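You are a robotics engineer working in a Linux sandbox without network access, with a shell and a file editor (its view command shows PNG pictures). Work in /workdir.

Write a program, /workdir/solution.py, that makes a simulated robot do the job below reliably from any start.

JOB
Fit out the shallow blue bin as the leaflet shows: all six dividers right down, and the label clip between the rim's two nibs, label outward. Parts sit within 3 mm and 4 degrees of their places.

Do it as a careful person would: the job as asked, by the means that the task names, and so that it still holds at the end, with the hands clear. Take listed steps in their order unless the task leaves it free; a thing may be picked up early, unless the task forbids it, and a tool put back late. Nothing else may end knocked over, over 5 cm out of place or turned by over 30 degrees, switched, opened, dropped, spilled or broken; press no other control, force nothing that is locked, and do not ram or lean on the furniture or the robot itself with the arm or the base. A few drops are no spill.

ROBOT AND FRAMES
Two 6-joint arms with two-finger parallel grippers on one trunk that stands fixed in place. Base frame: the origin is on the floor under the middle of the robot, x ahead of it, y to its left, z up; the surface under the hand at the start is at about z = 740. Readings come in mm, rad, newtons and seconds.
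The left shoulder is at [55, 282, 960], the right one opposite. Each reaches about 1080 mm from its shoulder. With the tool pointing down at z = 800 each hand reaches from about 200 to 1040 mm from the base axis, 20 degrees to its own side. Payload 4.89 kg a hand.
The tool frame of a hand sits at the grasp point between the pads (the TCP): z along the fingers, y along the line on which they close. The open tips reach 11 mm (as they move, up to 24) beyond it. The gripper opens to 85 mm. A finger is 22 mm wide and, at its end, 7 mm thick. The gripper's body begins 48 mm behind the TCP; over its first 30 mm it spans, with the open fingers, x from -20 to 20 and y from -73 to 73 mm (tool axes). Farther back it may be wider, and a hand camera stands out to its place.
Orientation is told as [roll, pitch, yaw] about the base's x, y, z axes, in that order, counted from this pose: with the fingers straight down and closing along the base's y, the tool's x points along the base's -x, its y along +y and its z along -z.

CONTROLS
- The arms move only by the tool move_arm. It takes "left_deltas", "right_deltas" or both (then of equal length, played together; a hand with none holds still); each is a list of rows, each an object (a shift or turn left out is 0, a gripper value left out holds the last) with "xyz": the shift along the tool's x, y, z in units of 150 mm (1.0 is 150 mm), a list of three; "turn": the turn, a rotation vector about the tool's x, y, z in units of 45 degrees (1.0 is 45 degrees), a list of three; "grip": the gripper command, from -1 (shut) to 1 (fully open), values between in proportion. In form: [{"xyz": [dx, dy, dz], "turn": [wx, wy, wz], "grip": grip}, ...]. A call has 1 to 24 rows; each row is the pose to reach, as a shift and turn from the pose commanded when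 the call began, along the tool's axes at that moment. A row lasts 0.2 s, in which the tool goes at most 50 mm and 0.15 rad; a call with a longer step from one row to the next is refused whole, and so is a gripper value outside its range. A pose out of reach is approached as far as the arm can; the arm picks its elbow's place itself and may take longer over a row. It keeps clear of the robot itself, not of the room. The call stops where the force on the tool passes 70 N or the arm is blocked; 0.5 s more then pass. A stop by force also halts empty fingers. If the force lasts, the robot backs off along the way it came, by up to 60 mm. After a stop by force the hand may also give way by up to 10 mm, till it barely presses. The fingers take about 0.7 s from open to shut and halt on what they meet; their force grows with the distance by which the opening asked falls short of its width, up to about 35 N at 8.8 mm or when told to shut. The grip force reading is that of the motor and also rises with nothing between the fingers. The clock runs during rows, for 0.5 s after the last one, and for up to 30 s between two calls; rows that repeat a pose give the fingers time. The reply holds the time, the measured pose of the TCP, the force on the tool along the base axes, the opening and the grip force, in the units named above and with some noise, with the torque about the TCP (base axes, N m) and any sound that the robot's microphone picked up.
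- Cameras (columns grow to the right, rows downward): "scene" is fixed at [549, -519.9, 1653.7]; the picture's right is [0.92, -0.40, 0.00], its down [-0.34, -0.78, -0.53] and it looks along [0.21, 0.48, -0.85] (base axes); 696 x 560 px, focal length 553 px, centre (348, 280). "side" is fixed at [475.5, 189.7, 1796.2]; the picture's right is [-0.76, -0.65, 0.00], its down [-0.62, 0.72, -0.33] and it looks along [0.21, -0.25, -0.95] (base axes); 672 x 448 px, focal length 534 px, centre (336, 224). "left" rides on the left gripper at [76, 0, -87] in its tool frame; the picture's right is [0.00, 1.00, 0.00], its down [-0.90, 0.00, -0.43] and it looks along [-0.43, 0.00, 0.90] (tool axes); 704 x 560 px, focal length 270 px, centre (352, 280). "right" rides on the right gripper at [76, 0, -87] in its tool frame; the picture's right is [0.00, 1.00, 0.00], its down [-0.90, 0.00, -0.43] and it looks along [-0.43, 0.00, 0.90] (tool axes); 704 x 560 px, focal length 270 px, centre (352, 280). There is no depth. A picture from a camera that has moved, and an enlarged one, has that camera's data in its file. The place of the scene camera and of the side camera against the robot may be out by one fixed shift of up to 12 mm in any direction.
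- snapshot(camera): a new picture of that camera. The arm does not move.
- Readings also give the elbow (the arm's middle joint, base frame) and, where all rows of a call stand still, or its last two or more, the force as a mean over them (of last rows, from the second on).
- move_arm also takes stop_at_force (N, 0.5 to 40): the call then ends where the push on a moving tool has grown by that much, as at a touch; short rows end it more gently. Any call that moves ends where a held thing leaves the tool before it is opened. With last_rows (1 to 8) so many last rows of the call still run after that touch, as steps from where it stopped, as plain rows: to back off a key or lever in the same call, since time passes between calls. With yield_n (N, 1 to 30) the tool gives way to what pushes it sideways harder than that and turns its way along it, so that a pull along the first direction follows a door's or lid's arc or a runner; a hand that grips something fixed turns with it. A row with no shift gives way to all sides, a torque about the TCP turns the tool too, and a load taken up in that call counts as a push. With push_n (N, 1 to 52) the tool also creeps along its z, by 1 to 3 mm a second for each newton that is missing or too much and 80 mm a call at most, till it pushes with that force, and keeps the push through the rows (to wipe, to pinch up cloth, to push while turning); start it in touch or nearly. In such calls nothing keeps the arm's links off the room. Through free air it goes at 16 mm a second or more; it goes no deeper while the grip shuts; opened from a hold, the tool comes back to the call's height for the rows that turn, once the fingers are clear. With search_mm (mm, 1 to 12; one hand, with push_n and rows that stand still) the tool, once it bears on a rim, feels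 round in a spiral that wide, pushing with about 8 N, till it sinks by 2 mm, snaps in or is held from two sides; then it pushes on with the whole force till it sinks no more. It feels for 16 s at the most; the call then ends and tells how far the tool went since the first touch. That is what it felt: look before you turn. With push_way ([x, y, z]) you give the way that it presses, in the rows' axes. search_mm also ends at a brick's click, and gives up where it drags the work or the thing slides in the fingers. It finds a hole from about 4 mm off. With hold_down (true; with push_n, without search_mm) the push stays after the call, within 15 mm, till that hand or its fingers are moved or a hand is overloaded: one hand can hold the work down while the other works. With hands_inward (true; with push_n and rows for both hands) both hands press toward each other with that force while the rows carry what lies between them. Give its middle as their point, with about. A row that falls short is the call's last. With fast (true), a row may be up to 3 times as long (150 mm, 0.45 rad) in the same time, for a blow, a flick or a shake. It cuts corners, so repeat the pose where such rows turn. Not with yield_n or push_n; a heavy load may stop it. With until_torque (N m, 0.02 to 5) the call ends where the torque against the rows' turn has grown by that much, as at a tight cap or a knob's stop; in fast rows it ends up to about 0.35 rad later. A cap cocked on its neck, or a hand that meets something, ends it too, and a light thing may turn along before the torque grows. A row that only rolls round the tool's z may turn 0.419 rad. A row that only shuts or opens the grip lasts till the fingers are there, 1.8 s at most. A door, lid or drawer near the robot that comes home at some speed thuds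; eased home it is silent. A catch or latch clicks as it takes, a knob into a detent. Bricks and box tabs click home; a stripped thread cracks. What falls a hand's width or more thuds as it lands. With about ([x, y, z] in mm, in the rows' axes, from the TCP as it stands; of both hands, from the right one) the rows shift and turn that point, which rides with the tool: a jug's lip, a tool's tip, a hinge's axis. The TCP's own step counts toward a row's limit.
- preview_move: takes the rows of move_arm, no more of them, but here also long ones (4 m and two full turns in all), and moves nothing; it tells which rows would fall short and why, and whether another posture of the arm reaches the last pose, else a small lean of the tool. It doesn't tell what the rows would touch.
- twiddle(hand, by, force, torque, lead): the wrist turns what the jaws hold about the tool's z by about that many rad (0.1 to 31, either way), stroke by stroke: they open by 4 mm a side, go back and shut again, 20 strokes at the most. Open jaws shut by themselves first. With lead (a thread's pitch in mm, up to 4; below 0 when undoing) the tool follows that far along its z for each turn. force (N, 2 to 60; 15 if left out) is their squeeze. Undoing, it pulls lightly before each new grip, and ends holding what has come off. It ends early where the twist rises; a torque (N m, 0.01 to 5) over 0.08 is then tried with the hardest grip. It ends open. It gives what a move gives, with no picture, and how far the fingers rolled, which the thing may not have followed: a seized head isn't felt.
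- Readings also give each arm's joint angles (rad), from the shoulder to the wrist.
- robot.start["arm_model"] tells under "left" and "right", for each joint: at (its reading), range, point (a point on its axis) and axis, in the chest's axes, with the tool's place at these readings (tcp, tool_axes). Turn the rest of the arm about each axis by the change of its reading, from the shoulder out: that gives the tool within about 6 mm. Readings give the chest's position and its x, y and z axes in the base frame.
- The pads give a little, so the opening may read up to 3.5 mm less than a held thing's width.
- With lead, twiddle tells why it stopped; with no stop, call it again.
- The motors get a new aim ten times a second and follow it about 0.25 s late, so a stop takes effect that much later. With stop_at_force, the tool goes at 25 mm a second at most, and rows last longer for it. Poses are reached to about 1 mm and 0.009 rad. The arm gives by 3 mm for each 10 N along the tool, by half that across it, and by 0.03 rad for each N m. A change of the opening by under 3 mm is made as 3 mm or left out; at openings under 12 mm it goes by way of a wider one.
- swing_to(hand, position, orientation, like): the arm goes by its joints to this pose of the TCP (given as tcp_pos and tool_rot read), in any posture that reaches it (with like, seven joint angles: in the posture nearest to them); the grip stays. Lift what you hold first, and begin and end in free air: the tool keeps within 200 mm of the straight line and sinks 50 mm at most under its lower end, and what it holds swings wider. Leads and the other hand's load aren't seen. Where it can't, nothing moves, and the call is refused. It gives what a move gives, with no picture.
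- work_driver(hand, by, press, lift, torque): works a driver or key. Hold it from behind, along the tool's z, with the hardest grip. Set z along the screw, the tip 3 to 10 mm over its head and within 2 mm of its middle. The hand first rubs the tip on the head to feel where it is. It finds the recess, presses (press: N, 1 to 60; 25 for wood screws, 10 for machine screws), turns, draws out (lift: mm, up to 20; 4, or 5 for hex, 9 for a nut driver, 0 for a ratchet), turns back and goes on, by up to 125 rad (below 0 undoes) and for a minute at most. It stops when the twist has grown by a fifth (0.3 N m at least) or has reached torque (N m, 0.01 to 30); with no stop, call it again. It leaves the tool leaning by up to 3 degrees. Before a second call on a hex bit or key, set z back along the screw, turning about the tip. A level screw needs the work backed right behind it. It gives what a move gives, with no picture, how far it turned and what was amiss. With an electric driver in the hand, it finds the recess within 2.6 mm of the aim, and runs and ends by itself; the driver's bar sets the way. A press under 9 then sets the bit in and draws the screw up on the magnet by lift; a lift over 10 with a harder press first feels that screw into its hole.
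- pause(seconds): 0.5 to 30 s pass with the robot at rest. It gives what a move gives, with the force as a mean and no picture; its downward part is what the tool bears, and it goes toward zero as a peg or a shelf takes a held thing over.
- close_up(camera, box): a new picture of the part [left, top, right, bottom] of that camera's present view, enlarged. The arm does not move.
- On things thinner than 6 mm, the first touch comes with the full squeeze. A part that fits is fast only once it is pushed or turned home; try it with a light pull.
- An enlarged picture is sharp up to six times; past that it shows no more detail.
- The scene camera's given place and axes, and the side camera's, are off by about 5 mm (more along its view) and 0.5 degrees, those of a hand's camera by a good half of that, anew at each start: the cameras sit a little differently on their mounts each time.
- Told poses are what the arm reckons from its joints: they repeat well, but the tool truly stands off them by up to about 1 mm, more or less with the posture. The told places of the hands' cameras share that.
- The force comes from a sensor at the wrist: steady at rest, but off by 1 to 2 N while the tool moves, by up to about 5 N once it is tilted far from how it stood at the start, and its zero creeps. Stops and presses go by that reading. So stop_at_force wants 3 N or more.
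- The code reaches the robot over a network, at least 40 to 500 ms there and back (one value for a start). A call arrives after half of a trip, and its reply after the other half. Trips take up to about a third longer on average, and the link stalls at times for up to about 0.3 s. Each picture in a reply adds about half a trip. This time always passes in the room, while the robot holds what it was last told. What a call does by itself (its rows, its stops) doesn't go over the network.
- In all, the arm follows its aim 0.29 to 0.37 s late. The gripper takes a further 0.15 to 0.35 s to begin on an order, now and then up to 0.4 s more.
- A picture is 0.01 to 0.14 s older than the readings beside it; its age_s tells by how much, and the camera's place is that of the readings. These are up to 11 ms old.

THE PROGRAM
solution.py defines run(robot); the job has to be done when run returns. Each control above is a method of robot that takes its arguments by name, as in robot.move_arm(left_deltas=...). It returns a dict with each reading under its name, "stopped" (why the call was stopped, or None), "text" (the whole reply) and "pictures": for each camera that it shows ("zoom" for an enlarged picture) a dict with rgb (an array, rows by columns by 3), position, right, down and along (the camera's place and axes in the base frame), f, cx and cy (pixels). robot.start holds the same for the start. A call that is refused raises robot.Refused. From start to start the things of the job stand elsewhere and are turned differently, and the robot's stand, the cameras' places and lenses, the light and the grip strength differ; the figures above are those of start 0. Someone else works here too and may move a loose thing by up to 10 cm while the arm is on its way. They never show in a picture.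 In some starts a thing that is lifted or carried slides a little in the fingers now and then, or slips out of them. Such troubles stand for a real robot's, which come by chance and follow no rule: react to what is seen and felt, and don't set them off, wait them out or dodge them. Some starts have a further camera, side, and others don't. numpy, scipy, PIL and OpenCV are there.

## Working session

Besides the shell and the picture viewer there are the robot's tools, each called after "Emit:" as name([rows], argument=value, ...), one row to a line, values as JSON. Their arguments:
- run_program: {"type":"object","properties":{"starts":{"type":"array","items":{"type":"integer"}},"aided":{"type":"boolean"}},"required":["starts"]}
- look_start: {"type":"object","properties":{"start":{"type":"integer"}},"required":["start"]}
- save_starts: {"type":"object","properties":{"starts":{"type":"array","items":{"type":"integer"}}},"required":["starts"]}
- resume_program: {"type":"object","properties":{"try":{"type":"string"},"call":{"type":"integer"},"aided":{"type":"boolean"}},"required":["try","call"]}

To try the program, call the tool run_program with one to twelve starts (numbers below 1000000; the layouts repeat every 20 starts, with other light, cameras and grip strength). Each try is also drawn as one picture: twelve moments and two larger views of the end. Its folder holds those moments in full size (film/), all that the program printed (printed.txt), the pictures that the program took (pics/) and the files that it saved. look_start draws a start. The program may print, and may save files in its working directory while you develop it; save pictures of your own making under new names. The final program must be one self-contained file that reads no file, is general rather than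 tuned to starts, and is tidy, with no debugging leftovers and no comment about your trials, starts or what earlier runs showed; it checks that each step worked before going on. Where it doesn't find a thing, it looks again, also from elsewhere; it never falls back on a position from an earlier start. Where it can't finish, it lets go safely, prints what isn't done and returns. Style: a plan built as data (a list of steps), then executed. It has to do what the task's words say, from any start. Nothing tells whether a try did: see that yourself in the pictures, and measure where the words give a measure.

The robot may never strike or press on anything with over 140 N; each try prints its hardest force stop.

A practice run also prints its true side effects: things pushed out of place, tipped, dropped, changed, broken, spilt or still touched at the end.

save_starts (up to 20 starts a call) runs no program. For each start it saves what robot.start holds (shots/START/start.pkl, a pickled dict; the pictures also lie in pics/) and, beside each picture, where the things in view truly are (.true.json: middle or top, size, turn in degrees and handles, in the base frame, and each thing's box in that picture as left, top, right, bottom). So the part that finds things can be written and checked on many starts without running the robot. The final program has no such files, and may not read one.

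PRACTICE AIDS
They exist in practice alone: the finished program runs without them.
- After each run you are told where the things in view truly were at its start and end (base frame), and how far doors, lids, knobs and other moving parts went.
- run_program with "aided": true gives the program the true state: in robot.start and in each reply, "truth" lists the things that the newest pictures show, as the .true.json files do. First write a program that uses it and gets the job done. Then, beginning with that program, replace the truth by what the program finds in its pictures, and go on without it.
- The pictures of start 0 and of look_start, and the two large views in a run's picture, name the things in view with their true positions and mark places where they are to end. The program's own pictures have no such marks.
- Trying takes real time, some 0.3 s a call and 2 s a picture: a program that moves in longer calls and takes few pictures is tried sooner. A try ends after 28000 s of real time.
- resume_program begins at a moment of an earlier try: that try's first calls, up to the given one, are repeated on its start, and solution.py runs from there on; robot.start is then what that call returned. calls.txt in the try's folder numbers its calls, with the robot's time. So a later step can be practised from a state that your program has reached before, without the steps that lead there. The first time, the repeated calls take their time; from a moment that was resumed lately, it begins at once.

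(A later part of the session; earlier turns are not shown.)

```bash
cd /workdir && cut -c1-230 runs/009_start48/log.txt
```

```text
  4 find_standing -> bin[643.3 -41.  740. ] y-27.3 t0.0 0.92/1.00
  4 find_standing -> leaflet[ 868.6 -156.5  740. ] y-3.2 t0.0 0.92/1.00
 18 find_standing -> bin[639.4 -41.4 740. ] y-26.6 t0.0 0.66/1.00
 18 face_nibs -> bin[643.  -40.4 740. ] y-27.1 t0.0[array([ 1. ,  1.4, -8. ]), array([ 1.1, -1.2,  7.1])] wob [0.5 0.4 0.5 0.6 0.4 0.5]
 18 find_standing -> leaflet[ 866.2 -154.1  740. ] y-2.8 t0.0 0.86/1.00
 18 find_dividers -> (long[739.4 169.8 770. ] y10.1 t0.0, long[ 875.4 -102.1  770.3] y89.3 t137.4) 0.77/1.00 0.48/0.96 0.77/1.00 0.75/1.00
 18 find_dividers -> (long[739.5 170.2 770. ] y10.0 t0.0, long[673.3 268.9 770.2] y0.2 t3.8) 0.78/1.00 0.71/1.00 0.78/1.00 0.71/1.00
 18 find_dividers -> (short[ 661.3 -275.4  775.3] y-0.2 t1.0, short[ 664.8 -332.8  770. ] y1.5 t0.0, short[ 662.8 -379.   771.1] y0.9 t2.6) 0.74/1.00 0.84/1.00 0.75/1.00 0.72/1.00 0.70/1.00 0.88/1.00
 18 find_dividers -> (short[ 661.7 -277.3  770.5] y-179.8 t3.9, short[ 652.7 -294.9  785.9] y179.0 t45.3) 0.73/1.00 0.75/1.00 0.69/1.00 0.70/1.00
 24 find_dividers -> (short[ 660.8 -274.6  775.2] y-179.8 t0.2, short[ 661.  -324.5  775.6] y-179.8 t0.5, short[ 661.2 -374.8  776. ] y0.1 t0.1, short[ 661.3 -424.8  775.1] y-179.9 t0.3) 0.79/1.00 0.73/1.00 0.74/1.00 0.72/1.00 0.6
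 24 find_standing -> short[ 663.2 -350.8  740. ] y0.1 t0.0 0.55/1.00
 30 find_dividers -> (long[740.  169.3 770. ] y-170.0 t0.0, long[674.7 268.8 770. ] y0.3 t0.0) 0.80/1.00 0.82/1.00 0.67/0.99 0.82/1.00 0.67/0.99
 30 find_standing -> long[661. 218. 740.] y-179.8 t0.0 0.77/1.00
 42 find_standing -> bin[643.7 -40.8 740. ] y-27.1 t0.0 0.72/1.00 0.72/1.00
 48 find_clip -> label[525.2 180.8 757.4] y-18.3 t0.3 0.88/0.92
 48 slide_bin -> False of 0 shift [0. 0. 0.] y0.0 t0.0
 48 pick (long[740.  169.3 770. ] y-170.0 t0.0, left, G([ 0.   0.  32.2] z[-0.0, 0.0, -1.0] w3 o23 c0.02))
 51  still_there -> True
 53  take_hold -> opening 2.9 off [-0.3 -0.2  0.1] F [-0.1 -0.3 -0.8]
 54 insert (left, long divider 1, [  0.  -30.7  34. ] y180.0 t0.0)
 58   see_held -> in hand [-2.5  0.  31.4] pitch 0.2 yaw -0.00 roll 0.0 0.95/1.00 0.92/1.00
 58  see_held_over_bin -> in hand [-2.4  0.  31.2] pitch 0.2 yaw -0.01 roll -0.2 rel [  0.3 -30.1 133. ] y-179.8 t0.3 bin [645.1 -41.9 740. ] y-27.2 t0.0 wob [2.4 2.4]
 62  > left [629.9 -68.  806. ] F [ 0.1 -0.5  0.2]  stopped in row 17 (left hand): the force on the tool changed by as much as was asked; the 
 63  > left [629.8 -68.3 805.8] F [-1.4  1.  16.7] push 
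 65   see_held -> in hand [-1.5  0.  35.7] pitch -0.7 yaw -0.00 roll -0.0 0.95/1.00 0.78/0.76
 65  see_held_over_bin -> in hand [-1.3  0.5 35.8] pitch -0.8 yaw 0.12 roll 0.1 rel [  1.6 -28.5  30. ] y179.9 t0.9 bin [642.8 -42.2 740. ] y-27.1 t0.0 wob [2.1 3.5]
 66 ## fit long divider 1: the long divider did not go down into its place
 66 insert (left, long divider 1, [  0.  -30.7  34. ] y180.0 t0.0)
 70   see_held -> in hand [-3.4  0.  27.6] pitch -0.0 yaw 0.00 roll -0.0 0.89/0.92 0.75/1.00
 70  see_held_over_bin -> in hand [-3.3 -0.4 27.9] pitch -0.1 yaw -0.16 roll -0.8 rel [ -0.3 -36.  132.4] y-179.8 t1.2 bin [646.5 -38.  740. ] y-27.2 t0.0 wob [2.5 7.2]
 75   see_held -> in hand [ 0.5  0.  31.8] pitch -0.2 yaw 0.00 roll 0.0 0.90/1.00 0.96/1.00
 75  see_held_over_bin -> in hand [ 0.5  0.1 31.8] pitch -0.2 yaw -0.04 roll -0.2 rel [ -1.2 -27.1 107.4] y-179.8 t0.8 bin [642.1 -39.8 740. ] y-27.1 t0.0 wob [0.8 0.6]
 80   see_held -> in hand [ 0.6  0.  31.7] pitch 0.1 yaw 0.00 roll -0.0 0.89/1.00 0.95/1.00
 80  see_held_over_bin -> in hand [ 0.6  0.  31.4] pitch -0.1 yaw -0.05 roll -0.2 rel [ -0.5 -30.8 111.4] y-179.8 t0.2 bin [642.1 -39.7 740. ] y-27.1 t0.0 wob [0.8 0.6]
 84  > left [628.4 -67.4 806.1] F [-0.4 -0.2  0.6]  stopped in row 17 (left hand): the force on the tool changed by as much as was asked; the 
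 85  > left [628.7 -67.7 805.9] F [-1.2  0.6 14.9] push 
 87   see_held -> in hand [ 0.1  0.  34.1] pitch -0.2 yaw 0.00 roll -0.0 0.92/1.00 0.83/0.60
 87  see_held_over_bin -> in hand [-0.4  0.5 34. ] pitch -0.2 yaw 0.08 roll 0.1 rel [ -0.1 -28.9  31.9] y-180.0 t0.5 bin [642.6 -42.  740. ] y-27.1 t0.0 wob [2.2 3.5]
 87  release (left)
 89 slide_bin -> False of 0 shift [0. 0. 0.] y0.0 t0.0
 89 pick (long[674.7 268.8 770. ] y0.3 t0.0, left, G([ 0.   0.  32.2] z[0.0, 0.0, -1.0] w3 o23 c0.02))
 92  still_there -> True
 94  take_hold -> opening 2.9 off [-1.4  0.8  7. ] F [-0.1 -0.7  0. ]
 95 insert (left, long divider 2, [ 0.  30.7 34. ] y0.0 t0.0)
 99   see_held -> in hand [-0.8  0.  20.1] pitch -0.1 yaw 0.00 roll 0.0 0.93/0.98 0.85/1.00
 99  see_held_over_bin -> in hand [-1.2 -0.2 18.6] pitch -0.1 yaw 0.07 roll -0.2 rel [ -1.8  26.4 138. ] y-0.1 t0.2 bin [647.3 -39.7 740. ] y-27.1 t0.0 wob [5.7 3.4]
104   see_held -> in hand [ 1.8  0.  24.5] pitch -0.4 yaw 0.00 roll 0.0 0.93/0.98 0.96/1.00
104  see_held_over_bin -> in hand [ 1.7  0.1 24.5] pitch -0.4 yaw 0.04 roll -0.0 rel [  0.6  33.8 105.6] y-0.1 t0.6 bin [643.  -40.1 740. ] y-27.2 t0.0 wob [0.9 0.6]
109   see_held -> in hand [ 0.9  0.  24.4] pitch -0.4 yaw 0.00 roll 0.0 0.92/0.98 0.96/1.00
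109  see_held_over_bin -> in hand [ 0.9  0.2 24.3] pitch -0.5 yaw 0.02 roll -0.0 rel [  0.3  30.9 111.6] y-0.3 t0.4 bin [644.1 -40.6 740. ] y-27.2 t0.0 wob [0.6 0.2]
113  > left [659.  -14.  799.3] F [-0.1 -0.4  0.3]  stopped in row 17 (left hand): the force on the tool changed by as much as was asked; the 
114  > left [659.5 -14.3 799.1] F [-3.4  1.8 15.5] push 
116   see_held -> in hand [ 0.5  0.  22. ] pitch -0.3 yaw 0.00 roll -0.0 0.90/1.00 0.65/0.74
116  see_held_over_bin -> in hand [ 0.5 -0.3 22.2] pitch -0.3 yaw 0.05 roll -0.1 rel [ 1.4 28.6 36.9] y0.0 t0.4 bin [644.6 -39.  740. ] y-27.2 t0.0 wob [1.3 2.9]
117 ## fit long divider 2: the long divider did not go down into its place
117 insert (left, long divider 2, [ 0.  30.7 34. ] y0.0 t0.0)
121   see_held -> in hand [ 3.  0. 25.] pitch -0.4 yaw 0.00 roll -0.0 0.91/0.98 0.91/1.00
121  see_held_over_bin -> in hand [ 2.   0.  24.3] pitch -0.2 yaw 0.07 roll -0.1 rel [ -1.4  32.6 122.2] y0.0 t0.2 bin [643.4 -40.1 740. ] y-27.2 t0.0 wob [1.  0.8]
125   see_held -> in hand [ 0.5  0.  24.3] pitch -0.3 yaw 0.00 roll -0.0 0.90/0.98 0.93/1.00
125  see_held_over_bin -> in hand [ 0.6  0.  24.2] pitch -0.3 yaw 0.04 roll -0.1 rel [  0.1  31.  111. ] y-0.0 t0.2 bin [644.3 -40.6 740. ] y-27.1 t0.0 wob [0.5 0.2]
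129  > left [658.7 -13.7 799. ] F [-0.4  0.2  0.3]  stopped in row 17 (left hand): the force on the tool changed by as much as was asked; the 
130  > left [658.9 -13.8 798.8] F [-1.6  1.  14.7] push 
132   see_held -> in hand [ 0.8  0.  21.4] pitch -0.2 yaw -0.00 roll 0.0 0.87/0.95 0.63/0.67
132  see_held_over_bin -> in hand [ 0.8 -0.3 21.5] pitch -0.1 yaw 0.01 roll -0.0 rel [ 1.2 28.6 37.3] y0.1 t0.2 bin [643.9 -38.5 740. ] y-27.2 t0.0 wob [1.8 3.2]
133 ## fit long divider 2: the long divider did not go down into its place
133 insert (left, long divider 2, [ 0.  30.7 34. ] y0.0 t0.0)
137   see_held -> in hand [ 1.2  0.  24.4] pitch -0.3 yaw -0.00 roll -0.0 0.92/0.98 0.95/1.00
137  see_held_over_bin -> in hand [ 1.1  0.2 24.3] pitch -0.3 yaw 0.05 roll -0.1 rel [ -1.5  33.  121.7] y-0.0 t0.3 bin [643.5 -40.4 740. ] y-27.1 t0.0 wob [0.7 0.5]
142   see_held -> in hand [ 0.2  0.  24.5] pitch -0.4 yaw -0.00 roll -0.0 0.93/0.98 0.95/1.00
142  see_held_over_bin -> in hand [ 0.3  0.1 24.4] pitch -0.4 yaw 0.06 roll -0.1 rel [ -0.1  30.3 110.7] y-0.0 t0.1 bin [644.1 -40.8 740. ] y-27.2 t0.0 wob [0.5 0.2]
147  > left [659.4 -14.2 798.8] F [-1.4  0.6 16.4] push 
149   see_held -> in hand [ 0.8  0.  21.5] pitch -0.4 yaw -0.00 roll -0.0 0.90/1.00 0.63/0.72
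149  see_held_over_bin -> in hand [ 0.9 -0.3 21.6] pitch -0.4 yaw 0.05 roll -0.0 rel [ 1.8 28.4 37.2] y0.0 t0.1 bin [643.8 -38.4 740. ] y-27.2 t0.0 wob [1.8 3. ]
150 ## fit long divider 2: the long divider did not go down into its place
150 insert (left, long divider 2, [ 0.  30.7 34. ] y0.0 t0.0)
154   see_held -> in hand [ 0.8  0.  24.2] pitch -0.6 yaw -0.00 roll 0.0 0.85/0.98 0.95/1.00
154  see_held_over_bin -> in hand [ 0.9  0.1 24.1] pitch -0.6 yaw 0.03 roll -0.1 rel [ -1.5  33.2 121.9] y-0.1 t0.2 bin [643.9 -40.5 740. ] y-27.1 t0.0 wob [0.6 0.1]
159   see_held -> in hand [ 1.5  0.  24.3] pitch -0.6 yaw -0.00 roll 0.0 0.90/0.98 0.96/1.00
159  see_held_over_bin -> in hand [ 1.4  0.  24.2] pitch -0.6 yaw 0.04 roll -0.1 rel [  0.5  31.3 111.3] y-0.1 t0.5 bin [643.4 -40.2 740. ] y-27.1 t0.0 wob [0.8 0.6]
163  > left [659.1 -13.8 799. ] F [ 0.4 -0.4  0.7]  stopped in row 16 (left hand): the force on the tool changed by as much as was asked; the 
164  > left [659.2 -13.9 798.8] F [-2.3  1.5 15.5] push 
166   see_held -> in hand [ 1.   0.  21.5] pitch -0.5 yaw -0.00 roll -0.0 0.87/0.97 0.64/0.61
166  see_held_over_bin -> in hand [ 0.9 -0.2 21.5] pitch -0.5 yaw 0.04 roll -0.0 rel [ 1.6 28.6 37.3] y-0.0 t0.4 bin [643.6 -38.4 740. ] y-27.2 t0.0 wob [1.7 3.1]
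167 ## fit long divider 2: the long divider did not go down into its place
167 insert (left, long divider 2, [ 0.  30.7 34. ] y0.0 t0.0)
171   see_held -> in hand [-3.2  0.  24.4] pitch -1.0 yaw -0.00 roll -0.0 0.91/0.98 0.85/1.00
171  see_held_over_bin -> in hand [-3.1  0.2 23.8] pitch -0.6 yaw -0.00 roll -0.1 rel [ -2.2  32.7 122. ] y-0.0 t0.4 bin [647.6 -42.4 740. ] y-27.2 t0.0 wob [3.2 3.2]
176   see_held -> in hand [ 1.3  0.  24.3] pitch -0.5 yaw -0.00 roll -0.0 0.90/0.98 0.95/1.00
176  see_held_over_bin -> in hand [ 1.3  0.1 24.2] pitch -0.6 yaw 0.04 roll -0.1 rel [ -0.   30.8 110.5] y-0.0 t0.1 bin [643.6 -40.4 740. ] y-27.1 t0.0 wob [0.8 0.5]
178  > left [659.4 -13.8 799. ] F [ 0.4 -0.1  0.3]  stopped in row 17 (left hand): the force on the tool changed by as much as was asked; the 
179  > left [659.5 -14.  798.9] F [ 0.2  0.3 13.2] push 
181   see_held -> in hand [ 1.1  0.  21.7] pitch -0.4 yaw -0.00 roll -0.0 0.88/1.00 0.63/0.61
181  see_held_over_bin -> in hand [ 1.  -0.3 21.7] pitch -0.4 yaw 0.05 roll -0.0 rel [ 1.7 28.4 37.3] y-0.0 t0.1 bin [643.8 -38.3 740. ] y-27.1 t0.0 wob [1.9 3.2]
182 ## fit long divider 2: the long divider did not go down into its place
182 insert (left, long divider 2, [ 0.  30.7 34. ] y0.0 t0.0)
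186   see_held -> in hand [ 2.1  0.  24.2] pitch -0.2 yaw -0.00 roll -0.0 0.92/0.98 0.97/1.00
186  see_held_over_bin -> in hand [ 2.   0.2 24.2] pitch -0.3 yaw 0.07 roll 0.0 rel [ -1.2  33.7 121.4] y-0.0 t0.4 bin [642.9 -40.1 740. ] y-27.1 t0.0 wob [0.7 0.5]
191   see_held -> in hand [ 0.7  0.  20. ] pitch -0.7 yaw 0.00 roll -0.0 0.93/0.98 0.86/0.98
191  see_held_over_bin -> in hand [ 1.2 -0.3 18.4] pitch -0.4 yaw 0.09 roll -0.1 rel [  0.2  26.9 116.1] y-0.0 t0.5 bin [644.  -37.9 740. ] y-27.1 t0.0 wob [5.  2.2]
196   see_held -> in hand [-0.5  0.  27.7] pitch -0.5 yaw 0.00 roll -0.0 0.92/0.98 0.76/1.00
196  see_held_over_bin -> in hand [ 0.9 -0.2 26.4] pitch -0.8 yaw -0.16 roll -0.3 rel [ -0.8  35.4 103.2] y-0.3 t0.4 bin [642.7 -42.4 740. ] y-27.1 t0.0 wob [2.1 6.5]
201   see_held -> in hand [ 1.7  0.  24.1] pitch -0.2 yaw 0.00 roll -0.0 0.91/0.98 0.91/1.00
201  see_held_over_bin -> in hand [ 1.7  0.2 24.2] pitch -0.2 yaw 0.07 roll 0.1 rel [  0.2  28.9 112.8] y0.5 t0.8 bin [643.  -40.4 740. ] y-27.1 t0.0 wob [0.8 0.5]
206  > left [658.5 -14.3 798.9] F [-0.2  0.3  0.9]  stopped in row 17 (left hand): the force on the tool changed by as much as was asked; the 
207  > left [658.8 -14.5 798.8] F [-1.5  1.1 15. ] push 
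209   see_held -> in hand [ 1.4  0.  21.6] pitch -0.3 yaw -0.00 roll -0.0 0.94/0.98 0.58/0.54
209  see_held_over_bin -> in hand [ 1.4 -0.3 21.6] pitch -0.4 yaw 0.02 roll -0.0 rel [ 0.2 28.2 37.2] y-0.1 t0.2 bin [644.3 -39.1 740. ] y-27.1 t0.0 wob [1.2 2.9]
210 ## fit long divider 2: the long divider did not go down into its place
210 insert (left, long divider 2, [ 0.  30.7 34. ] y0.0 t0.0)
214   see_held -> in hand [ 1.5  0.  24.1] pitch -0.2 yaw -0.00 roll -0.0 0.93/0.98 0.95/1.00
214  see_held_over_bin -> in hand [ 1.3  0.1 24.1] pitch -0.3 yaw 0.05 roll -0.1 rel [ -1.1  32.6 122.4] y-0.0 t0.0 bin [643.3 -40.9 740. ] y-27.1 t0.0 wob [0.7 0.5]
218   see_held -> in hand [ 1.3  0.  24.2] pitch -0.3 yaw 0.00 roll -0.0 0.92/0.98 0.94/1.00
218  see_held_over_bin -> in hand [ 1.2  0.1 24.2] pitch -0.3 yaw 0.04 roll -0.1 rel [  0.1  31.  110.8] y-0.0 t0.1 bin [643.3 -41.  740. ] y-27.2 t0.0 wob [0.7 0.5]
220  > left [658.4 -14.6 798.9] F [ 0.4 -0.4  2. ]  stopped in row 16 (left hand): the force on the tool changed by as much as was asked; the 
221  > left [658.9 -14.8 798.8] F [-1.6  0.9 12.9] push 
223   see_held -> in hand [ 0.3  0.  23.7] pitch 0.9 yaw -0.00 roll -0.0 0.91/1.00 0.68/0.68
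223  see_held_over_bin -> in hand [ 0.3 -0.2 23.7] pitch 0.8 yaw 0.05 roll -0.0 rel [ 1.1 28.5 35.1] y-0.0 t1.1 bin [644.6 -39.6 740. ] y-27.1 t0.0 wob [1.5 2.7]
224 ## fit long divider 2: the long divider did not go down into its place
224 insert (left, long divider 2, [ 0.  30.7 34. ] y0.0 t0.0)
228   see_held -> in hand [ 1.8  0.  24.1] pitch -0.3 yaw 0.00 roll -0.0 0.91/0.98 0.95/1.00
228  see_held_over_bin -> in hand [ 1.7  0.1 24.1] pitch -0.3 yaw 0.03 roll -0.1 rel [ -1.6  33.1 124.6] y-0.0 t0.8 bin [643.  -40.8 740. ] y-27.1 t0.0 wob [1.  0.8]
232   see_held -> in hand [ 0.6  0.  24.2] pitch -0.4 yaw -0.00 roll -0.0 0.90/0.98 0.94/1.00
232  see_held_over_bin -> in hand [ 0.7  0.1 24.2] pitch -0.4 yaw -0.00 roll -0.1 rel [  0.1  31.1 110.8] y-0.0 t0.2 bin [643.9 -41.4 740. ] y-27.1 t0.0 wob [0.6 0.2]
236  > left [658.5 -14.8 798.7] F [0.3 0.3 1.4]  stopped in row 17 (left hand): the force on the tool changed by as much as was asked; the 
237  > left [658.9 -15.  798.5] F [-0.7  0.9 14.8] push 
239   see_held -> in hand [ 1.1  0.  21.3] pitch -0.2 yaw -0.00 roll -0.0 0.89/1.00 0.59/0.59
239  see_held_over_bin -> in hand [ 1.1 -0.3 21.4] pitch -0.1 yaw 0.06 roll -0.1 rel [ 1.5 28.4 37.1] y0.0 t0.0 bin [643.4 -39.3 740. ] y-27.2 t0.0 wob [1.9 2.8]
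240 ## fit long divider 2: the long divider did not go down into its place
240 insert (left, long divider 2, [ 0.  30.7 34. ] y0.0 t0.0)
244   see_held -> in hand [ 2.7  0.  19.7] pitch -0.0 yaw -0.00 roll -0.0 0.91/0.98 0.90/1.00
244  see_held_over_bin -> in hand [ 2.6  0.5 20. ] pitch -0.0 yaw -0.02 roll 0.0 rel [ -2.6  32.8 125.5] y-0.1 t0.2 bin [643.2 -40.2 740. ] y-27.1 t0.0 wob [5.1 0.8]
249   see_held -> in hand [ 5.4  0.  23.8] pitch -0.0 yaw -0.00 roll 0.0 0.91/0.98 0.75/1.00
249  see_held_over_bin -> in hand [ 5.   0.4 23.4] pitch -0.1 yaw 0.10 roll -0.8 rel [ -5.   33.3 107.6] y0.5 t0.8 bin [644.  -43.4 740. ] y-27.1 t0.0 wob [6.9 6.9]
254   see_held -> in hand [ 2.8  0.  20.3] pitch -0.0 yaw -0.00 roll 0.0 0.88/0.98 0.87/1.00
254  see_held_over_bin -> in hand [ 2.6  0.5 21.7] pitch -0.1 yaw -0.01 roll -1.3 rel [  3.9  28.7 113.2] y-0.1 t0.7 bin [643.4 -40.3 740. ] y-27.1 t0.0 wob [5.2 0.8]
259   see_held -> in hand [ 1.7  0.  24.1] pitch -0.2 yaw -0.00 roll 0.0 0.91/0.98 0.96/1.00
259  see_held_over_bin -> in hand [ 1.4  0.2 24.1] pitch -0.2 yaw 0.02 roll -0.0 rel [  0.8  31.1 108. ] y0.0 t1.1 bin [643.1 -41.3 740. ] y-27.2 t0.0 wob [0.8 0.5]
< truncated lines 139-291 >
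... 32.2] z[0.0, 0.0, -1.0] w3 o23 c0.02))
527  still_there -> True
529  take_hold -> opening 2.9 off [ 0.2 -0.3  6.9] F [ 0.6 -0.1  0.7]
530 insert (right, short divider 3, [28.4  0.  34. ] y90.0 t0.0)
534   see_held -> in hand [-0.1  0.  33. ] pitch -0.0 yaw 0.00 roll -0.0 0.83/0.93 0.88/1.00
534  see_held_over_bin -> in hand [-0.1 -0.5 33. ] pitch -0.2 yaw 0.09 roll 0.1 rel [ 30.3   3.  124.1] y89.8 t0.5 bin [645.  -39.3 740. ] y-27.5 t0.0 wob [1.1 1.2]
539   see_held -> in hand [ 0.2  0.  33.4] pitch 0.4 yaw -0.00 roll -0.0 0.84/0.92 0.87/1.00
539  see_held_over_bin -> in hand [-0.  -0.5 33.1] pitch -0.2 yaw 0.09 roll 0.0 rel [ 28.9   0.1 111.2] y90.3 t0.0 bin [645.1 -39.3 740. ] y-27.5 t0.0 wob [1.1 1.2]
543  > right [670.  -52.2 808. ] F [ 0.6 -0.3  1.8]  stopped in row 16 (right hand): the force on the tool changed by as much as was asked; the
544  > right [670.2 -52.1 808. ] F [-2.7 -2.  15.7] push 
546   see_held -> in hand [-2.8  0.  29.7] pitch -0.5 yaw 0.00 roll -0.0 0.81/0.83 0.56/0.62
546  see_held_over_bin -> in hand [-2.8  0.2 29.6] pitch -0.2 yaw 0.02 roll 0.0 rel [24.9  3.1 38.4] y90.3 t0.1 bin [647.8 -40.9 740. ] y-27.4 t0.0 wob [1.8 1.8]
547 ## fit short divider 3: the short divider did not go down into its place
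547 insert (right, short divider 3, [28.4  0.  34. ] y90.0 t0.0)
551   see_held -> in hand [ 0.8  0.  35. ] pitch 0.1 yaw 0.00 roll -0.0 0.82/0.92 0.87/1.00
551  see_held_over_bin -> in hand [ 0.  -0.4 35.5] pitch -0.3 yaw 0.11 roll -0.0 rel [ 32.1  -3.5 119.3] y90.1 t0.3 bin [645.4 -39.3 740. ] y-27.5 t0.0 wob [1.1 1. ]
556   see_held -> in hand [-0.1  0.  32.8] pitch -0.2 yaw 0.00 roll -0.0 0.88/0.92 0.90/1.00
556  see_held_over_bin -> in hand [ 0.1 -0.4 33. ] pitch -0.2 yaw 0.10 roll 0.1 rel [ 28.7  -0.2 114. ] y90.1 t0.3 bin [645.3 -39.4 740. ] y-27.5 t0.0 wob [1. 1.]
561   see_held -> in hand [-0.1  0.  33.2] pitch -0.2 yaw 0.00 roll -0.0 0.82/0.92 0.92/1.00
561  see_held_over_bin -> in hand [-0.2 -0.4 33. ] pitch -0.2 yaw 0.11 roll 0.1 rel [ 28.5  -0.2 111.6] y90.1 t0.2 bin [645.4 -39.1 740. ] y-27.5 t0.0 wob [1.2 1.1]
565  > right [669.9 -51.8 808. ] F [ 1.1 -0.4  1.5]  stopped in row 16 (right hand): the force on the tool changed by as much as was asked; the
566  > right [670.7 -51.6 808.2] F [-2.3 -2.5 15.3] push 
568   see_held -> in hand [ 6.8  0.  31.9] pitch -0.2 yaw 0.00 roll -0.0 0.91/0.82 0.70/0.69
568  see_held_over_bin -> in hand [ 7.1 -0.2 31.7] pitch 0.1 yaw 0.06 roll -0.2 rel [27.3 -6.5 36.5] y90.0 t0.5 bin [646.2 -39.7 740. ] y-27.5 t0.0 wob [0.7 0.9]
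569 ## fit short divider 3: the short divider did not go down into its place
569 insert (right, short divider 3, [28.4  0.  34. ] y90.0 t0.0)
573   see_held -> in hand [ 0.2  0.  33.5] pitch -0.2 yaw 0.00 roll -0.0 0.88/0.93 0.90/1.00
573  see_held_over_bin -> in hand [ 0.1 -0.4 33.3] pitch -0.2 yaw 0.08 roll 0.2 rel [ 28.9   5.8 123.3] y89.5 t0.4 bin [645.5 -39.1 740. ] y-27.4 t0.0 wob [0.8 0.9]
578   see_held -> in hand [ 0.   0.  33.5] pitch 0.3 yaw 0.00 roll -0.0 0.87/0.92 0.87/1.00
578  see_held_over_bin -> in hand [-0.1 -0.4 32.9] pitch -0.2 yaw 0.07 roll 0.1 rel [ 28.    0.7 111.4] y90.1 t0.3 bin [645.4 -39.  740. ] y-27.4 t0.0 wob [0.9 1.1]
582  > right [670.2 -52.4 808.2] F [0.3 0.1 1.1]  stopped in row 17 (right hand): the force on the tool changed by as much as was asked; the
583  > right [670.4 -52.4 808.1] F [-2.5 -1.9 13.8] push 
585   see_held -> in hand [-3.9  0.  32.2] pitch -0.0 yaw 0.00 roll -0.0 0.79/0.85 0.59/0.50
585  see_held_over_bin -> in hand [-3.9 -0.2 32.1] pitch 0.0 yaw 0.04 roll -0.1 rel [27.7  3.3 36. ] y90.0 t0.2 bin [646.3 -39.4 740. ] y-27.5 t0.0 wob [0.8 1. ]
586 ## fit short divider 3: the short divider did not go down into its place
586 insert (right, short divider 3, [28.4  0.  34. ] y90.0 t0.0)
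590   see_held -> in hand [-0.1  0.  32.5] pitch -0.5 yaw 0.00 roll -0.0 0.84/0.92 0.85/1.00
590  see_held_over_bin -> in hand [ 0.2 -0.5 33.1] pitch -0.1 yaw 0.11 roll 0.2 rel [ 29.9  -3.4 124.3] y90.1 t0.2 bin [645.3 -39.3 740. ] y-27.4 t0.0 wob [1.2 1.3]
595   see_held -> in hand [ 0.4  0.  33.5] pitch 0.4 yaw 0.00 roll -0.0 0.81/0.94 0.83/1.00
595  see_held_over_bin -> in hand [ 0.2 -0.4 34.1] pitch 0.8 yaw 0.07 roll 0.4 rel [ 28.5   0.1 110.6] y90.1 t0.6 bin [645.4 -39.2 740. ] y-27.5 t0.0 wob [1.2 1.1]
599  > right [670.3 -52.4 808. ] F [ 0.3 -0.6  1.6]  stopped in row 16 (right hand): the force on the tool changed by as much as was asked; the
600  > right [670.5 -52.4 808. ] F [-2.7 -1.9 15.8] push 
602   see_held -> in hand [-3.3  0.  29.1] pitch 0.4 yaw 0.00 roll -0.0 0.89/0.84 0.62/0.69
602  see_held_over_bin -> in hand [-3.3  0.1 28.9] pitch 0.6 yaw 0.05 roll 0.0 rel [25.1  3.6 39.1] y90.0 t0.2 bin [648.1 -40.9 740. ] y-27.4 t0.0 wob [1.6 1.8]
603 ## fit short divider 3: the short divider did not go down into its place
603 insert (right, short divider 3, [28.4  0.  34. ] y90.0 t0.0)
607   see_held -> in hand [ 0.5  0.  33.5] pitch 0.4 yaw 0.00 roll -0.0 0.86/0.92 0.91/1.00
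607  see_held_over_bin -> in hand [ 0.4 -0.4 33.3] pitch 0.4 yaw 0.06 roll 0.2 rel [ 31.8  -4.3 121.1] y90.1 t0.3 bin [645.6 -39.2 740. ] y-27.4 t0.0 wob [1.  0.9]
612   see_held -> in hand [ 0.4  0.  33. ] pitch 0.9 yaw 0.00 roll -0.0 0.84/0.93 0.88/1.00
612  see_held_over_bin -> in hand [ 0.3 -0.4 32.9] pitch 0.5 yaw 0.13 roll 0.1 rel [ 28.1   0.1 111.2] y89.7 t0.4 bin [645.5 -39.2 740. ] y-27.4 t0.0 wob [1.  1.1]
616  > right [670.8 -51.5 807.8] F [ 0.6 -0.1  1.7]  stopped in row 17 (right hand): the force on the tool changed by as much as was asked; the
617  > right [671.  -51.4 807.7] F [ 0.3 -1.8 13.5] push 
619   see_held -> in hand [-0.5  0.  32. ] pitch 0.6 yaw 0.00 roll -0.0 0.95/0.83 0.67/0.61
619  see_held_over_bin -> in hand [-0.5 -0.2 32. ] pitch 0.7 yaw 0.06 roll -0.1 rel [27.5  1.7 35.7] y90.2 t0.3 bin [646.3 -39.4 740. ] y-27.4 t0.0 wob [0.7 0.8]
619  release (right)
621 slide_bin -> False of 0 shift [0. 0. 0.] y0.0 t0.0
621 pick (short[ 661.3 -424.8  775.1] y-179.9 t0.3, right, G([ 0.   0.  32.2] z[-0.0, 0.0, -1.0] w3 o23 c0.02))
624  still_there -> True
626  take_hold -> opening 2.9 off [ 0.4 -0.2  6.2] F [ 0.3 -0.8  0.7]
627 insert (right, short divider 4, [85.2  0.  34. ] y-90.0 t0.0)
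631   see_held -> in hand [ 0.6  0.  28.5] pitch 0.2 yaw -0.00 roll -0.0 0.84/0.93 0.90/1.00
631  see_held_over_bin -> in hand [-0.  -0.4 26.8] pitch 0.2 yaw -0.14 roll 0.1 rel [ 86.4   0.  131.1] y-89.8 t0.2 bin [645.5 -39.2 740. ] y-27.5 t0.0 wob [1.  0.7]
636  > right [721.6 -77.7 801. ] F [-3.6 -1.6 14.2] push 
638   see_held -> in hand [ 4.5  0.  24.5] pitch 0.1 yaw -0.00 roll -0.0 0.95/0.85 0.70/0.73
638  see_held_over_bin -> in hand [ 4.9 -0.3 24.1] pitch -0.4 yaw -0.12 roll -0.2 rel [84.  -6.5 36.9] y-90.1 t0.4 bin [648.  -37.8 740. ] y-27.4 t0.0 wob [2.2 2.6]
639 ## fit short divider 4: the short divider did not go down into its place
639 insert (right, short divider 4, [85.2  0.  34. ] y-90.0 t0.0)
643   see_held -> in hand [ 0.4  0.  27.2] pitch -0.0 yaw 0.00 roll -0.0 0.89/0.82 0.79/1.00
643  see_held_over_bin -> in hand [ 0.4 -0.4 26.7] pitch 0.2 yaw -0.11 roll 0.0 rel [ 86.4   6.  122.1] y-90.2 t0.7 bin [645.6 -39.2 740. ] y-27.4 t0.0 wob [0.9 0.7]
648   see_held -> in hand [ 0.2  0.  26.9] pitch -0.1 yaw 0.00 roll -0.0 0.90/0.85 0.89/1.00
648  see_held_over_bin -> in hand [-0.1 -0.2 25.7] pitch 0.0 yaw -0.11 roll 0.3 rel [ 85.5   1.  112.6] y-89.7 t0.2 bin [645.2 -39.  740. ] y-27.4 t0.0 wob [0.5 0.9]
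652  > right [721.2 -78.2 801.4] F [ 1.1 -0.5  1.4]  stopped in row 16 (right hand): the force on the tool changed by as much as was asked; the
653  > right [721.4 -78.1 801.3] F [-2.4 -2.  14.9] push 
655   see_held -> in hand [ 2.1  0.  25.6] pitch -0.0 yaw 0.00 roll -0.0 0.92/0.81 0.74/0.50
655  see_held_over_bin -> in hand [ 2.1 -0.2 25.3] pitch 0.1 yaw -0.11 roll -0.4 rel [83.6 -4.9 36. ] y-90.3 t0.4 bin [648.5 -37.3 740. ] y-27.3 t0.0 wob [2.4 2.8]
656 ## fit short divider 4: the short divider did not go down into its place
656 insert (right, short divider 4, [85.2  0.  34. ] y-90.0 t0.0)
660   see_held -> in hand [-0.   0.  26.6] pitch -0.1 yaw 0.00 roll 0.0 0.84/0.83 0.83/1.00
660  see_held_over_bin -> in hand [ 0.1 -0.4 26.6] pitch 0.1 yaw -0.15 roll 0.0 rel [ 86.7   4.8 123.3] y-89.7 t0.3 bin [645.6 -38.8 740. ] y-27.4 t0.0 wob [1.  0.8]
665   see_held -> in hand [-0.2  0.  26. ] pitch 0.5 yaw 0.00 roll 0.0 0.87/0.85 0.88/1.00
665  see_held_over_bin -> in hand [-0.6 -0.2 25.2] pitch -0.2 yaw -0.07 roll 0.2 rel [ 85.6   1.  112.3] y-90.3 t0.2 bin [644.9 -38.7 740. ] y-27.4 t0.0 wob [0.4 1. ]
669  > right [720.3 -78.2 801.4] F [ 0.7 -0.9  1.4]  stopped in row 17 (right hand): the force on the tool changed by as much as was asked; the
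670  > right [720.6 -78.1 801.3] F [-2.1 -2.2 14.7] push 
672   see_held -> in hand [ 1.8  0.  24.8] pitch 1.1 yaw 0.00 roll 0.0 0.94/0.81 0.72/0.67
672  see_held_over_bin -> in hand [ 2.   0.1 24.5] pitch 0.8 yaw -0.06 roll -0.1 rel [81.7 -4.3 36.7] y-90.2 t1.2 bin [648.9 -38.3 740. ] y-27.4 t0.0 wob [2.2 3.7]
673 ## fit short divider 4: the short divider did not go down into its place
673 insert (right, short divider 4, [85.2  0.  34. ] y-90.0 t0.0)
677   see_held -> in hand [ 0.6  0.  28.3] pitch -0.5 yaw 0.00 roll 0.0 0.86/0.82 0.91/1.00
677  see_held_over_bin -> in hand [ 0.2 -0.4 26.8] pitch -0.2 yaw -0.09 roll 0.1 rel [ 88.4   3.5 122.9] y-90.1 t0.7 bin [644.9 -38.6 740. ] y-27.5 t0.0 wob [1.  0.7]
682   see_held -> in hand [-0.2  0.  26.5] pitch -0.1 yaw 0.00 roll 0.0 0.83/0.85 0.89/1.00
682  see_held_over_bin -> in hand [-0.5 -0.2 25.3] pitch -0.4 yaw -0.08 roll 0.3 rel [ 85.5   0.4 112.3] y-89.7 t0.2 bin [644.5 -38.3 740. ] y-27.4 t0.0 wob [0.5 1.1]
686  > right [720.7 -77.9 801.3] F [ 0.4 -0.5  1.2]  stopped in row 17 (right hand): the force on the tool changed by as much as was asked; the
687  > right [721.  -77.7 801.3] F [-2.9 -2.1 14.3] push 
689   see_held -> in hand [ 2.4  0.  25.2] pitch -0.4 yaw 0.00 roll 0.0 0.93/0.84 0.70/0.55
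689  see_held_over_bin -> in hand [ 2.3 -0.1 25.6] pitch 0.0 yaw -0.10 roll -0.5 rel [83.7 -4.7 35.7] y-90.1 t0.8 bin [647.9 -36.9 740. ] y-27.4 t0.0 wob [2.5 2.9]
690 ## fit short divider 4: the short divider did not go down into its place
690 insert (right, short divider 4, [85.2  0.  34. ] y-90.0 t0.0)
694   see_held -> in hand [ 0.4  0.  26.7] pitch -0.3 yaw 0.00 roll 0.0 0.85/0.81 0.88/1.00
694  see_held_over_bin -> in hand [ 0.5 -0.4 26.6] pitch -0.4 yaw -0.12 roll 0.0 rel [ 87.1   3.9 123.5] y-90.0 t0.5 bin [645.1 -38.6 740. ] y-27.4 t0.0 wob [1.  0.6]
699   see_held -> in hand [-0.   0.  26.6] pitch -0.5 yaw 0.00 roll 0.0 0.85/0.85 0.90/1.00
699  see_held_over_bin -> in hand [ 0.1 -0.4 26.3] pitch -0.3 yaw -0.10 roll 0.2 rel [ 85.8   1.  111.4] y-90.1 t0.5 bin [644.7 -38.6 740. ] y-27.4 t0.0 wob [0.6 1.1]
703  > right [720.5 -77.5 801.2] F [ 0.3 -0.8  1.9]  stopped in row 17 (right hand): the force on the tool changed by as much as was asked; the
704  > right [720.7 -77.4 801.2] F [-3.  -2.1 14.8] push 
706   see_held -> in hand [ 2.2  0.  24.6] pitch -0.2 yaw 0.00 roll 0.0 0.94/0.84 0.86/0.47
706  see_held_over_bin -> in hand [ 2.5 -0.3 24.9] pitch -0.7 yaw -0.08 roll 0.2 rel [84.1 -4.5 36.3] y-89.8 t0.2 bin [647.2 -36.9 740. ] y-27.3 t0.0 wob [2.3 2.5]
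707 ## fit short divider 4: the short divider did not go down into its place
707 insert (right, short divider 4, [85.2  0.  34. ] y-90.0 t0.0)
711   see_held -> in hand [-0.1  0.  26.5] pitch -0.6 yaw 0.00 roll 0.0 0.83/0.82 0.85/1.00
711  see_held_over_bin -> in hand [-0.4 -0.1 25.2] pitch -0.6 yaw -0.11 roll 0.2 rel [ 86.5   5.2 125.2] y-90.1 t0.1 bin [644.5 -38.4 740. ] y-27.4 t0.0 wob [0.8 1. ]
716   see_held -> in hand [-0.6  0.  25.5] pitch 0.0 yaw 0.00 roll 0.0 0.81/0.83 0.86/1.00
716  see_held_over_bin -> in hand [-1.  -0.1 24.4] pitch -0.7 yaw -0.07 roll 0.3 rel [ 85.3   0.3 111.8] y-90.2 t0.3 bin [644.4 -38.2 740. ] y-27.3 t0.0 wob [0.9 1.2]
720  > right [720.1 -78.5 801. ] F [ 0.4 -0.8  1.3]  stopped in row 17 (right hand): the force on the tool changed by as much as was asked; the
721  > right [720.3 -78.4 800.9] F [-2.4 -2.1 14.6] push 
723   see_held -> in hand [-1.   0.  24.7] pitch -0.7 yaw 0.00 roll 0.0 0.93/0.84 0.74/0.53
723  see_held_over_bin -> in hand [-1.  -0.2 24.9] pitch -0.6 yaw -0.05 roll -0.0 rel [84.  -1.6 36. ] y-89.9 t0.3 bin [647.1 -37.2 740. ] y-27.4 t0.0 wob [2.5 2.6]
723  release (right)
725 slide_bin -> False of 0 shift [0. 0. 0.] y0.0 t0.0
725 pick (label[525.2 180.8 756.5] y-18.3 t0.0, left, G([ 0.   0.  18.7] z[0.0, 0.0, -1.0] w17 o37 c0.02))
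728  still_there -> True
730  take_hold -> opening 17.3 off [ 2.7 -1.8  6.6] F [ 0.9 -1.   0.3]
731 insert (left, label clip, [  0.  -96.   58.5] y0.0 t0.0)
736   see_held -> in hand [-2.9  0.  11.2] pitch -0.1 yaw 0.00 roll 0.0 0.91/0.91 0.95/0.92
736  see_held_over_bin -> in hand [-3.2  0.2 11.8] pitch -0.1 yaw -0.04 roll 0.0 rel [  1.4 -94.8 120.6] y-0.1 t1.1 bin [645.1 -39.1 740. ] y-27.4 t0.0 wob [0.8 0.3]
740  > left [ 598.  -123.4  814.8] F [ 0.9 -0.9  0.6]  stopped in row 9 (left hand): the force on the tool changed by as much as was asked; the c
741  > left [ 599.  -124.2  814.5] F [-4.   3.6 27.1] push 
743   see_held -> in hand [-1.8  0.   8.5] pitch 3.5 yaw 0.00 roll -0.0 0.95/0.87 0.56/0.80
743  see_held_over_bin -> in hand [-3.9  0.3 10.5] pitch 2.0 yaw -0.02 roll -0.1 rel [  3.6 -95.9  64. ] y-0.2 t1.7 bin [643.4 -38.8 740. ] y-27.2 t0.0 wob [1.3 3.3]
744 ## fit label clip: the label clip did not go down into its place
744 insert (left, label clip, [  0.  -96.   58.5] y0.0 t0.0)
748   see_held -> in hand [-3.   0.  13.3] pitch 1.3 yaw 0.00 roll -0.0 0.93/0.86 0.93/0.90
748  see_held_over_bin -> in hand [-3.4  0.1 15. ] pitch 1.0 yaw -0.06 roll -0.0 rel [ -2.6 -95.7 114.8] y0.1 t1.1 bin [645.2 -39.9 740. ] y-27.2 t0.0 wob [0.5 0.2]
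753   see_held -> in hand [-2.9  0.  13.2] pitch 1.4 yaw 0.00 roll -0.0 0.95/0.87 0.97/0.88
753  see_held_over_bin -> in hand [-3.3  0.2 14.8] pitch 1.1 yaw -0.05 roll -0.0 rel [  0.1 -96.6  98. ] y0.1 t0.2 bin [645.2 -40.  740. ] y-27.2 t0.0 wob [0.4 0.3]
757  > left [ 597.9 -124.   814.7] F [-0.2 -0.4  0.9]  stopped in row 9 (left hand): the force on the tool changed by as much as was asked; the c
758  > left [ 598.3 -124.6  814.3] F [-4.3  3.  27.1] push 
760   see_held -> in hand [-3.3  0.  14.1] pitch 1.1 yaw 0.00 roll -0.0 0.94/0.81 0.74/1.00
760  see_held_over_bin -> in hand [-3.5  0.1 14.7] pitch 2.0 yaw -0.02 roll -0.0 rel [  0.5 -96.7  59.7] y0.1 t1.0 bin [645.3 -40.  740. ] y-27.1 t0.0 wob [0.3 0.4]
760  release (left)
770 ## long divider 1 [2.2 1.  1.9] 0.63 [0.5]
770 ## long divider 2 [0.5 0.4 1.8] 0.67 [0.6]
770 ## short divider 1 [15.1  9.2  3.9] 0.51 [0.6]
770 ## short divider 2 [3.8 5.5 5.5] 0.73 [0.6]
770 ## short divider 3 [17.6  6.5  2.1] 0.53 [0.6]
770 ## short divider 4 [ 3.6 18.1  6.5] 0.62 [0.4]
770 ## label clip [0.8 4.1 3.9] 0.58 [0.5]
771 ## The bin is fitted out.
771 cpu 78 s, 253 MB
```

```bash
cd /workdir && ls runs/009_start48 | head -20; ls runs/009_start48/pics | head -5; cat dev/lib.py | head -70; head -c 600 runs/009_start48/calls.txt; grep -v "see_held\|find_" runs/009_start49/log.txt | cut -c1-200 | head -60
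```

```text
calls.txt
film
film.png
log.txt
pics
printed.txt
rec.pkl
solution.py
000_left.json
000_left.png
000_right.json
000_right.png
000_scene.json
import pickle,json,time,sys,glob
import os
os.environ['OMP_NUM_THREADS']=os.environ['OPENBLAS_NUM_THREADS']='1'
for f in sorted(glob.glob('/workdir/src/*.py')): exec(compile(open(f).read(),f,'exec'))
np.set_printoptions(precision=2,suppress=True,linewidth=200)
cv2.setNumThreads(1)
SETS=[1,2,3,4,6,11,12,13,15,16,19]
class Data:
    def __init__(s,n):
        d=pickle.load(open(f'/workdir/runs/008_start{n}/data.pkl','rb')); s.d=d['data']; s.start=d['start']
        s.arms={k:Arm(s,k) for k in('left','right')}; s.cams={k:Camera() for k in s.arms}
    def views(s,tag,cam=None):
        out=[]
        for x in s.d:
            if x['tag']==tag and cam in(None,x['cam']):
                p=dict(x['pic']); p['rgb']=cv2.imdecode(p['rgb'],1)
                v=View(s.cams[x['cam']],p,np.concatenate([s.arms[k].balls(*x['arms'][k]) for k in s.arms])); v.truth=x['truth']; out.append(v)
        return out
def truth(views,name):
    o={}
    for v in views[::-1]:
        for t in v.truth:
            if name in t['name'] and not any(length(np.subtract(k,t['centre']))<2 for k in o): o[tuple(t['centre'])]=t
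    return list(o.values())
PAL=np.array([[200,170,120],[220,220,220],[50,50,50],[0,60,255],[255,255,0],[255,0,0]],'u1')
def draw(v,things,k=1,classes=False):
    im=(PAL[v.classes] if classes else v.rgb).copy()
    if classes:
        m=cv2.resize(v.robot_depth,tuple(v.size.tolist()),interpolation=0)<1e4; im[m]=im[m]//2+np.array([0,80,0],'u1')
    im=cv2.resize(im,None,fx=k,fy=k,interpolation=cv2.INTER_CUBIC if k>1 else cv2.INTER_AREA)
    for t in things:
        v.hide_behind([u for u in things if u is not t]); m=Match(v,t.shape,t.pose[None],0.8); px=v.pixels(m.seen[0])
        for p,vis,o,s in zip(px,m.visible[0],m.outline[0],m.support[0]):
            if vis: cv2.circle(im,tuple(np.round((p*k-.5)*16).astype(int).tolist()),20,(0,255,0) if s>.4 else (255,0,255) if o else (255,128,0),-1,cv2.LINE_AA,4)
    return im
def sheet(ims,cols,f='/workdir/view/a.png'):
    h=max(i.shape[0] for i in ims);w=max(i.shape[1] for i in ims)
    W=np.zeros((h*((len(ims)+cols-1)//cols),w*cols,3),'u1')
    for k,i in enumerate(ims): W[h*(k//cols):h*(k//cols)+i.shape[0],w*(k%cols):w*(k%cols)+i.shape[1]]=i
    cv2.imwrite(f,W[...,::-1])
def desc(t): return f"{t.centre.round(1)} yaw {yaw_of(t.pose)/DEG:.1f} tilt {np.arccos(np.clip(t.pose[2,2],-1,1))/DEG:.1f}"
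def load(n):
    D=Data(n); b,c=pickle.load(open('/workdir/dev/cal.pkl','rb'))[n]
    for k in c: D.cams[k].correction=c[k]
    D.bin=Thing(BIN,b); sh=[t['centre'] for t in D.start['truth'] if 'short' in t['name']]
    D.x0,D.y0=np.mean(sh,0)[:2]+[0,300]
    return D
def racks(D): return [Thing(LONG_RACK,pose([D.x0,D.y0+270,740])),Thing(SHORT_RACK,pose([D.x0,D.y0-300,740]))]

class Start:
    def __init__(s,n):
        s.start=pickle.load(open(f'/workdir/shots/{n}/start.pkl','rb')); s.arms={k:Arm(s,k) for k in('left','right')}
        balls=np.concatenate([a.balls(a.pose) for a in s.arms.values()])
        s.views={k:View(Camera(),p,balls) for k,p in s.start['pictures'].items()}
        s.truth=sum((json.load(open(f))['things'] for f in glob.glob(f'/workdir/shots/{n}/pics/*.true.json')),[])
1 0.2 s snapshot
2 0.8 s snapshot
3 1.3 s snapshot
4 1.8 s snapshot
5 5.2 s move_arm
6 9.7 s move_arm
7 10.0 s snapshot
8 14.2 s move_arm
9 14.5 s snapshot
10 18.7 s move_arm
11 19.0 s snapshot
12 23.2 s move_arm
13 27.4 s move_arm
14 27.7 s snapshot
15 31.9 s move_arm
16 32.3 s snapshot
17 36.5 s move_arm
18 36.8 s snapshot
19 46.1 s move_arm
20 46.4 s snapshot
21 50.6 s move_arm
22 50.9 s snapshot
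23 55.1 s move_arm
24 55.4 s snapshot
25 60.8 s move_arm
26 61.1 s snapshot
27 65.3 s move_arm
28 65.6 s snapshot
29 69.8 s move_arm
30 70.1 s snapshot
31 76.0 s move_arm
32 80.4 s move_arm
33 80.7 18 face_nibs -> bin[708.8  64.8 740. ] y-17.6 t0.0[array([-0.6,  1.2, -5.5]), array([2. , 2.7, 3. ])] wob [0.3 0.2 0.1 0.3 0.1 0.3]
 49 slide_bin -> False of 0 shift [0. 0. 0.] y0.0 t0.0
 49 pick (long[713.3 245.4 770. ] y1.5 t0.0, left, G([ 0.   0.  32.2] z[0.0, 0.0, -1.0] w3 o23 c0.02))
 52  still_there -> True
 54  take_hold -> opening 2.9 off [-0.1 -0.1  0.2] F [ 0.2 -0.3  0.3]
 55 insert (left, long divider 1, [  0.  -30.7  34. ] y0.0 t0.0)
 63  > left [700.1  35.8 805.9] F [-0.1  0.2  0.7]  stopped in row 16 (left hand): the force on the tool changed by as much as was asked; the 
 64  > left [700.2  35.7 805.8] F [-1.7  0.8 16. ] push 
 67 ## fit long divider 1: the long divider did not go down into its place
 67 insert (left, long divider 1, [  0.  -30.7  34. ] y0.0 t0.0)
 80  > left [698.2  33.4 852.3] F [-0.9 -0.2 -0.5]  stopped in row 9 (left hand): the force on the tool changed by as much as was asked; the c
 81  > left [698.7  33.5 851.2] F [-1.6  0.8 14.1] push 
 84 ## fit long divider 1: the long divider did not go down into its place
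 84 insert (left, long divider 1, [  0.  -30.7  34. ] y0.0 t0.0)
103  > left [684.3  79.  852.2] F [-0.3 -0.2 -1.5]  stopped in row 9 (left hand): the force on the tool changed by as much as was asked; the c
104  > left [684.4  78.9 850.8] F [-1.1  0.8 13.3] push 
107 ## fit long divider 1: the long divider did not go down into its place
107 insert (left, long divider 1, [  0.  -30.7  34. ] y0.0 t0.0)
127  > left [679.8 116.6 875.5] F [ 1.1 -0.2 -0.1]  stopped in row 2 (left hand): the force on the tool changed by as much as was asked; the c
128 ## fit long divider 1: the long divider did not go down into its place
128 insert (left, long divider 1, [  0.  -30.7  34. ] y0.0 t0.0)
153  > left [676.  112.8 857.8] F [ 0.8  0.3 -2.8]  stopped in row 7 (left hand): the force on the tool changed by as much as was asked; the c
154 ## fit long divider 1: the long divider did not go down into its place
154 insert (left, long divider 1, [  0.  -30.7  34. ] y0.0 t0.0)
177  > left [684.6 121.  811.7] F [-3.8  1.9 14.7] push 
180 ## fit long divider 1: the long divider did not go down into its place
180 insert (left, long divider 1, [  0.  -30.7  34. ] y0.0 t0.0)
204  > left [670.8 114.  876.7] F [0.4 0.  1.1]  stopped in row 3 (left hand): the force on the tool changed by as much as was asked; the c
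205 ## fit long divider 1: the long divider did not go down into its place
205 insert (left, long divider 1, [  0.  -30.7  34. ] y0.0 t0.0)
228  > left [675.1 115.6 857.2] F [ 0.4  0.  -0.2]  stopped in row 9 (left hand): the force on the tool changed by as much as was asked; the c
229  > left [674.9 115.3 856.4] F [-2.9  2.  13.8] push 
232 ## fit long divider 1: the long divider did not go down into its place
232 insert (left, long divider 1, [  0.  -30.7  34. ] y0.0 t0.0)
246  > left [655.2  93.8 804. ] F [0.2 0.4 0.2]  stopped in row 17 (left hand): the force on the tool changed by as much as was asked; the 
247  > left [655.7  93.5 803.9] F [-3.2  1.8 14.7] push 
249  release (left)
251 slide_bin -> False of 0 shift [0. 0. 0.] y0.0 t0.0
251 pick (long[710.6 347.5 774.8] y0.0 t0.3, left, G([ 0.   0.  32.2] z[0.0, 0.0, -1.0] w3 o23 c0.02))
254  still_there -> True
256  take_hold -> opening 2.9 off [-0.4  0.1  7.7] F [-0.1  0.4  0.1]
257 insert (left, long divider 2, [ 0.  30.7 34. ] y0.0 t0.0)
270  > left [686.2 146.6 799.2] F [-0.2  0.5  0.6]  stopped in row 17 (left hand): the force on the tool changed by as much as was asked; the 
271  > left [686.5 146.5 799. ] F [-0.8 -0.2 13.4] push 
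274 ## fit long divider 2: the long divider did not go down into its place
274 insert (left, long divider 2, [ 0.  30.7 34. ] y0.0 t0.0)
296  > left [686.1 144.5 845.2] F [ 1.1  0.1 -2. ]  stopped in row 9 (left hand): the force on the tool changed by as much as was asked; the c
297  > left [685.8 144.9 844. ] F [-2.2  1.2 13.9] push 
300 ## fit long divider 2: the long divider did not go down into its place
300 insert (left, long divider 2, [ 0.  30.7 34. ] y0.0 t0.0)
313  > left [695.5 145.6 798.3] F [0.1 0.2 0.8]  stopped in row 17 (left hand): the force on the tool changed by as much as was asked; the 
314  > left [695.5 145.6 798. ] F [-0.8 -0.3 15.4] push 
317 ## fit long divider 2: the long divider did not go down into its place
317 insert (left, long divider 2, [ 0.  30.7 34. ] y0.0 t0.0)
330  > left [695.3 147.7 798.2] F [ 0.  -0.2  1. ]  stopped in row 17 (left hand): the force on the tool changed by as much as was asked; the 
331  > left [695.6 147.5 798.1] F [-3.1  0.4 15.5] push 
334 ## fit long divider 2: the long divider did not go down into its place
334 insert (left, long divider 2, [ 0.  30.7 34. ] y0.0 t0.0)
346  > left [695.7 147.4 798.1] F [0.  0.3 1.2]  stopped in row 16 (left hand): the force on the tool changed by as much as was asked; the 
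347  > left [696.  147.2 798. ] F [-2.5  1.3 12.1] push 
```

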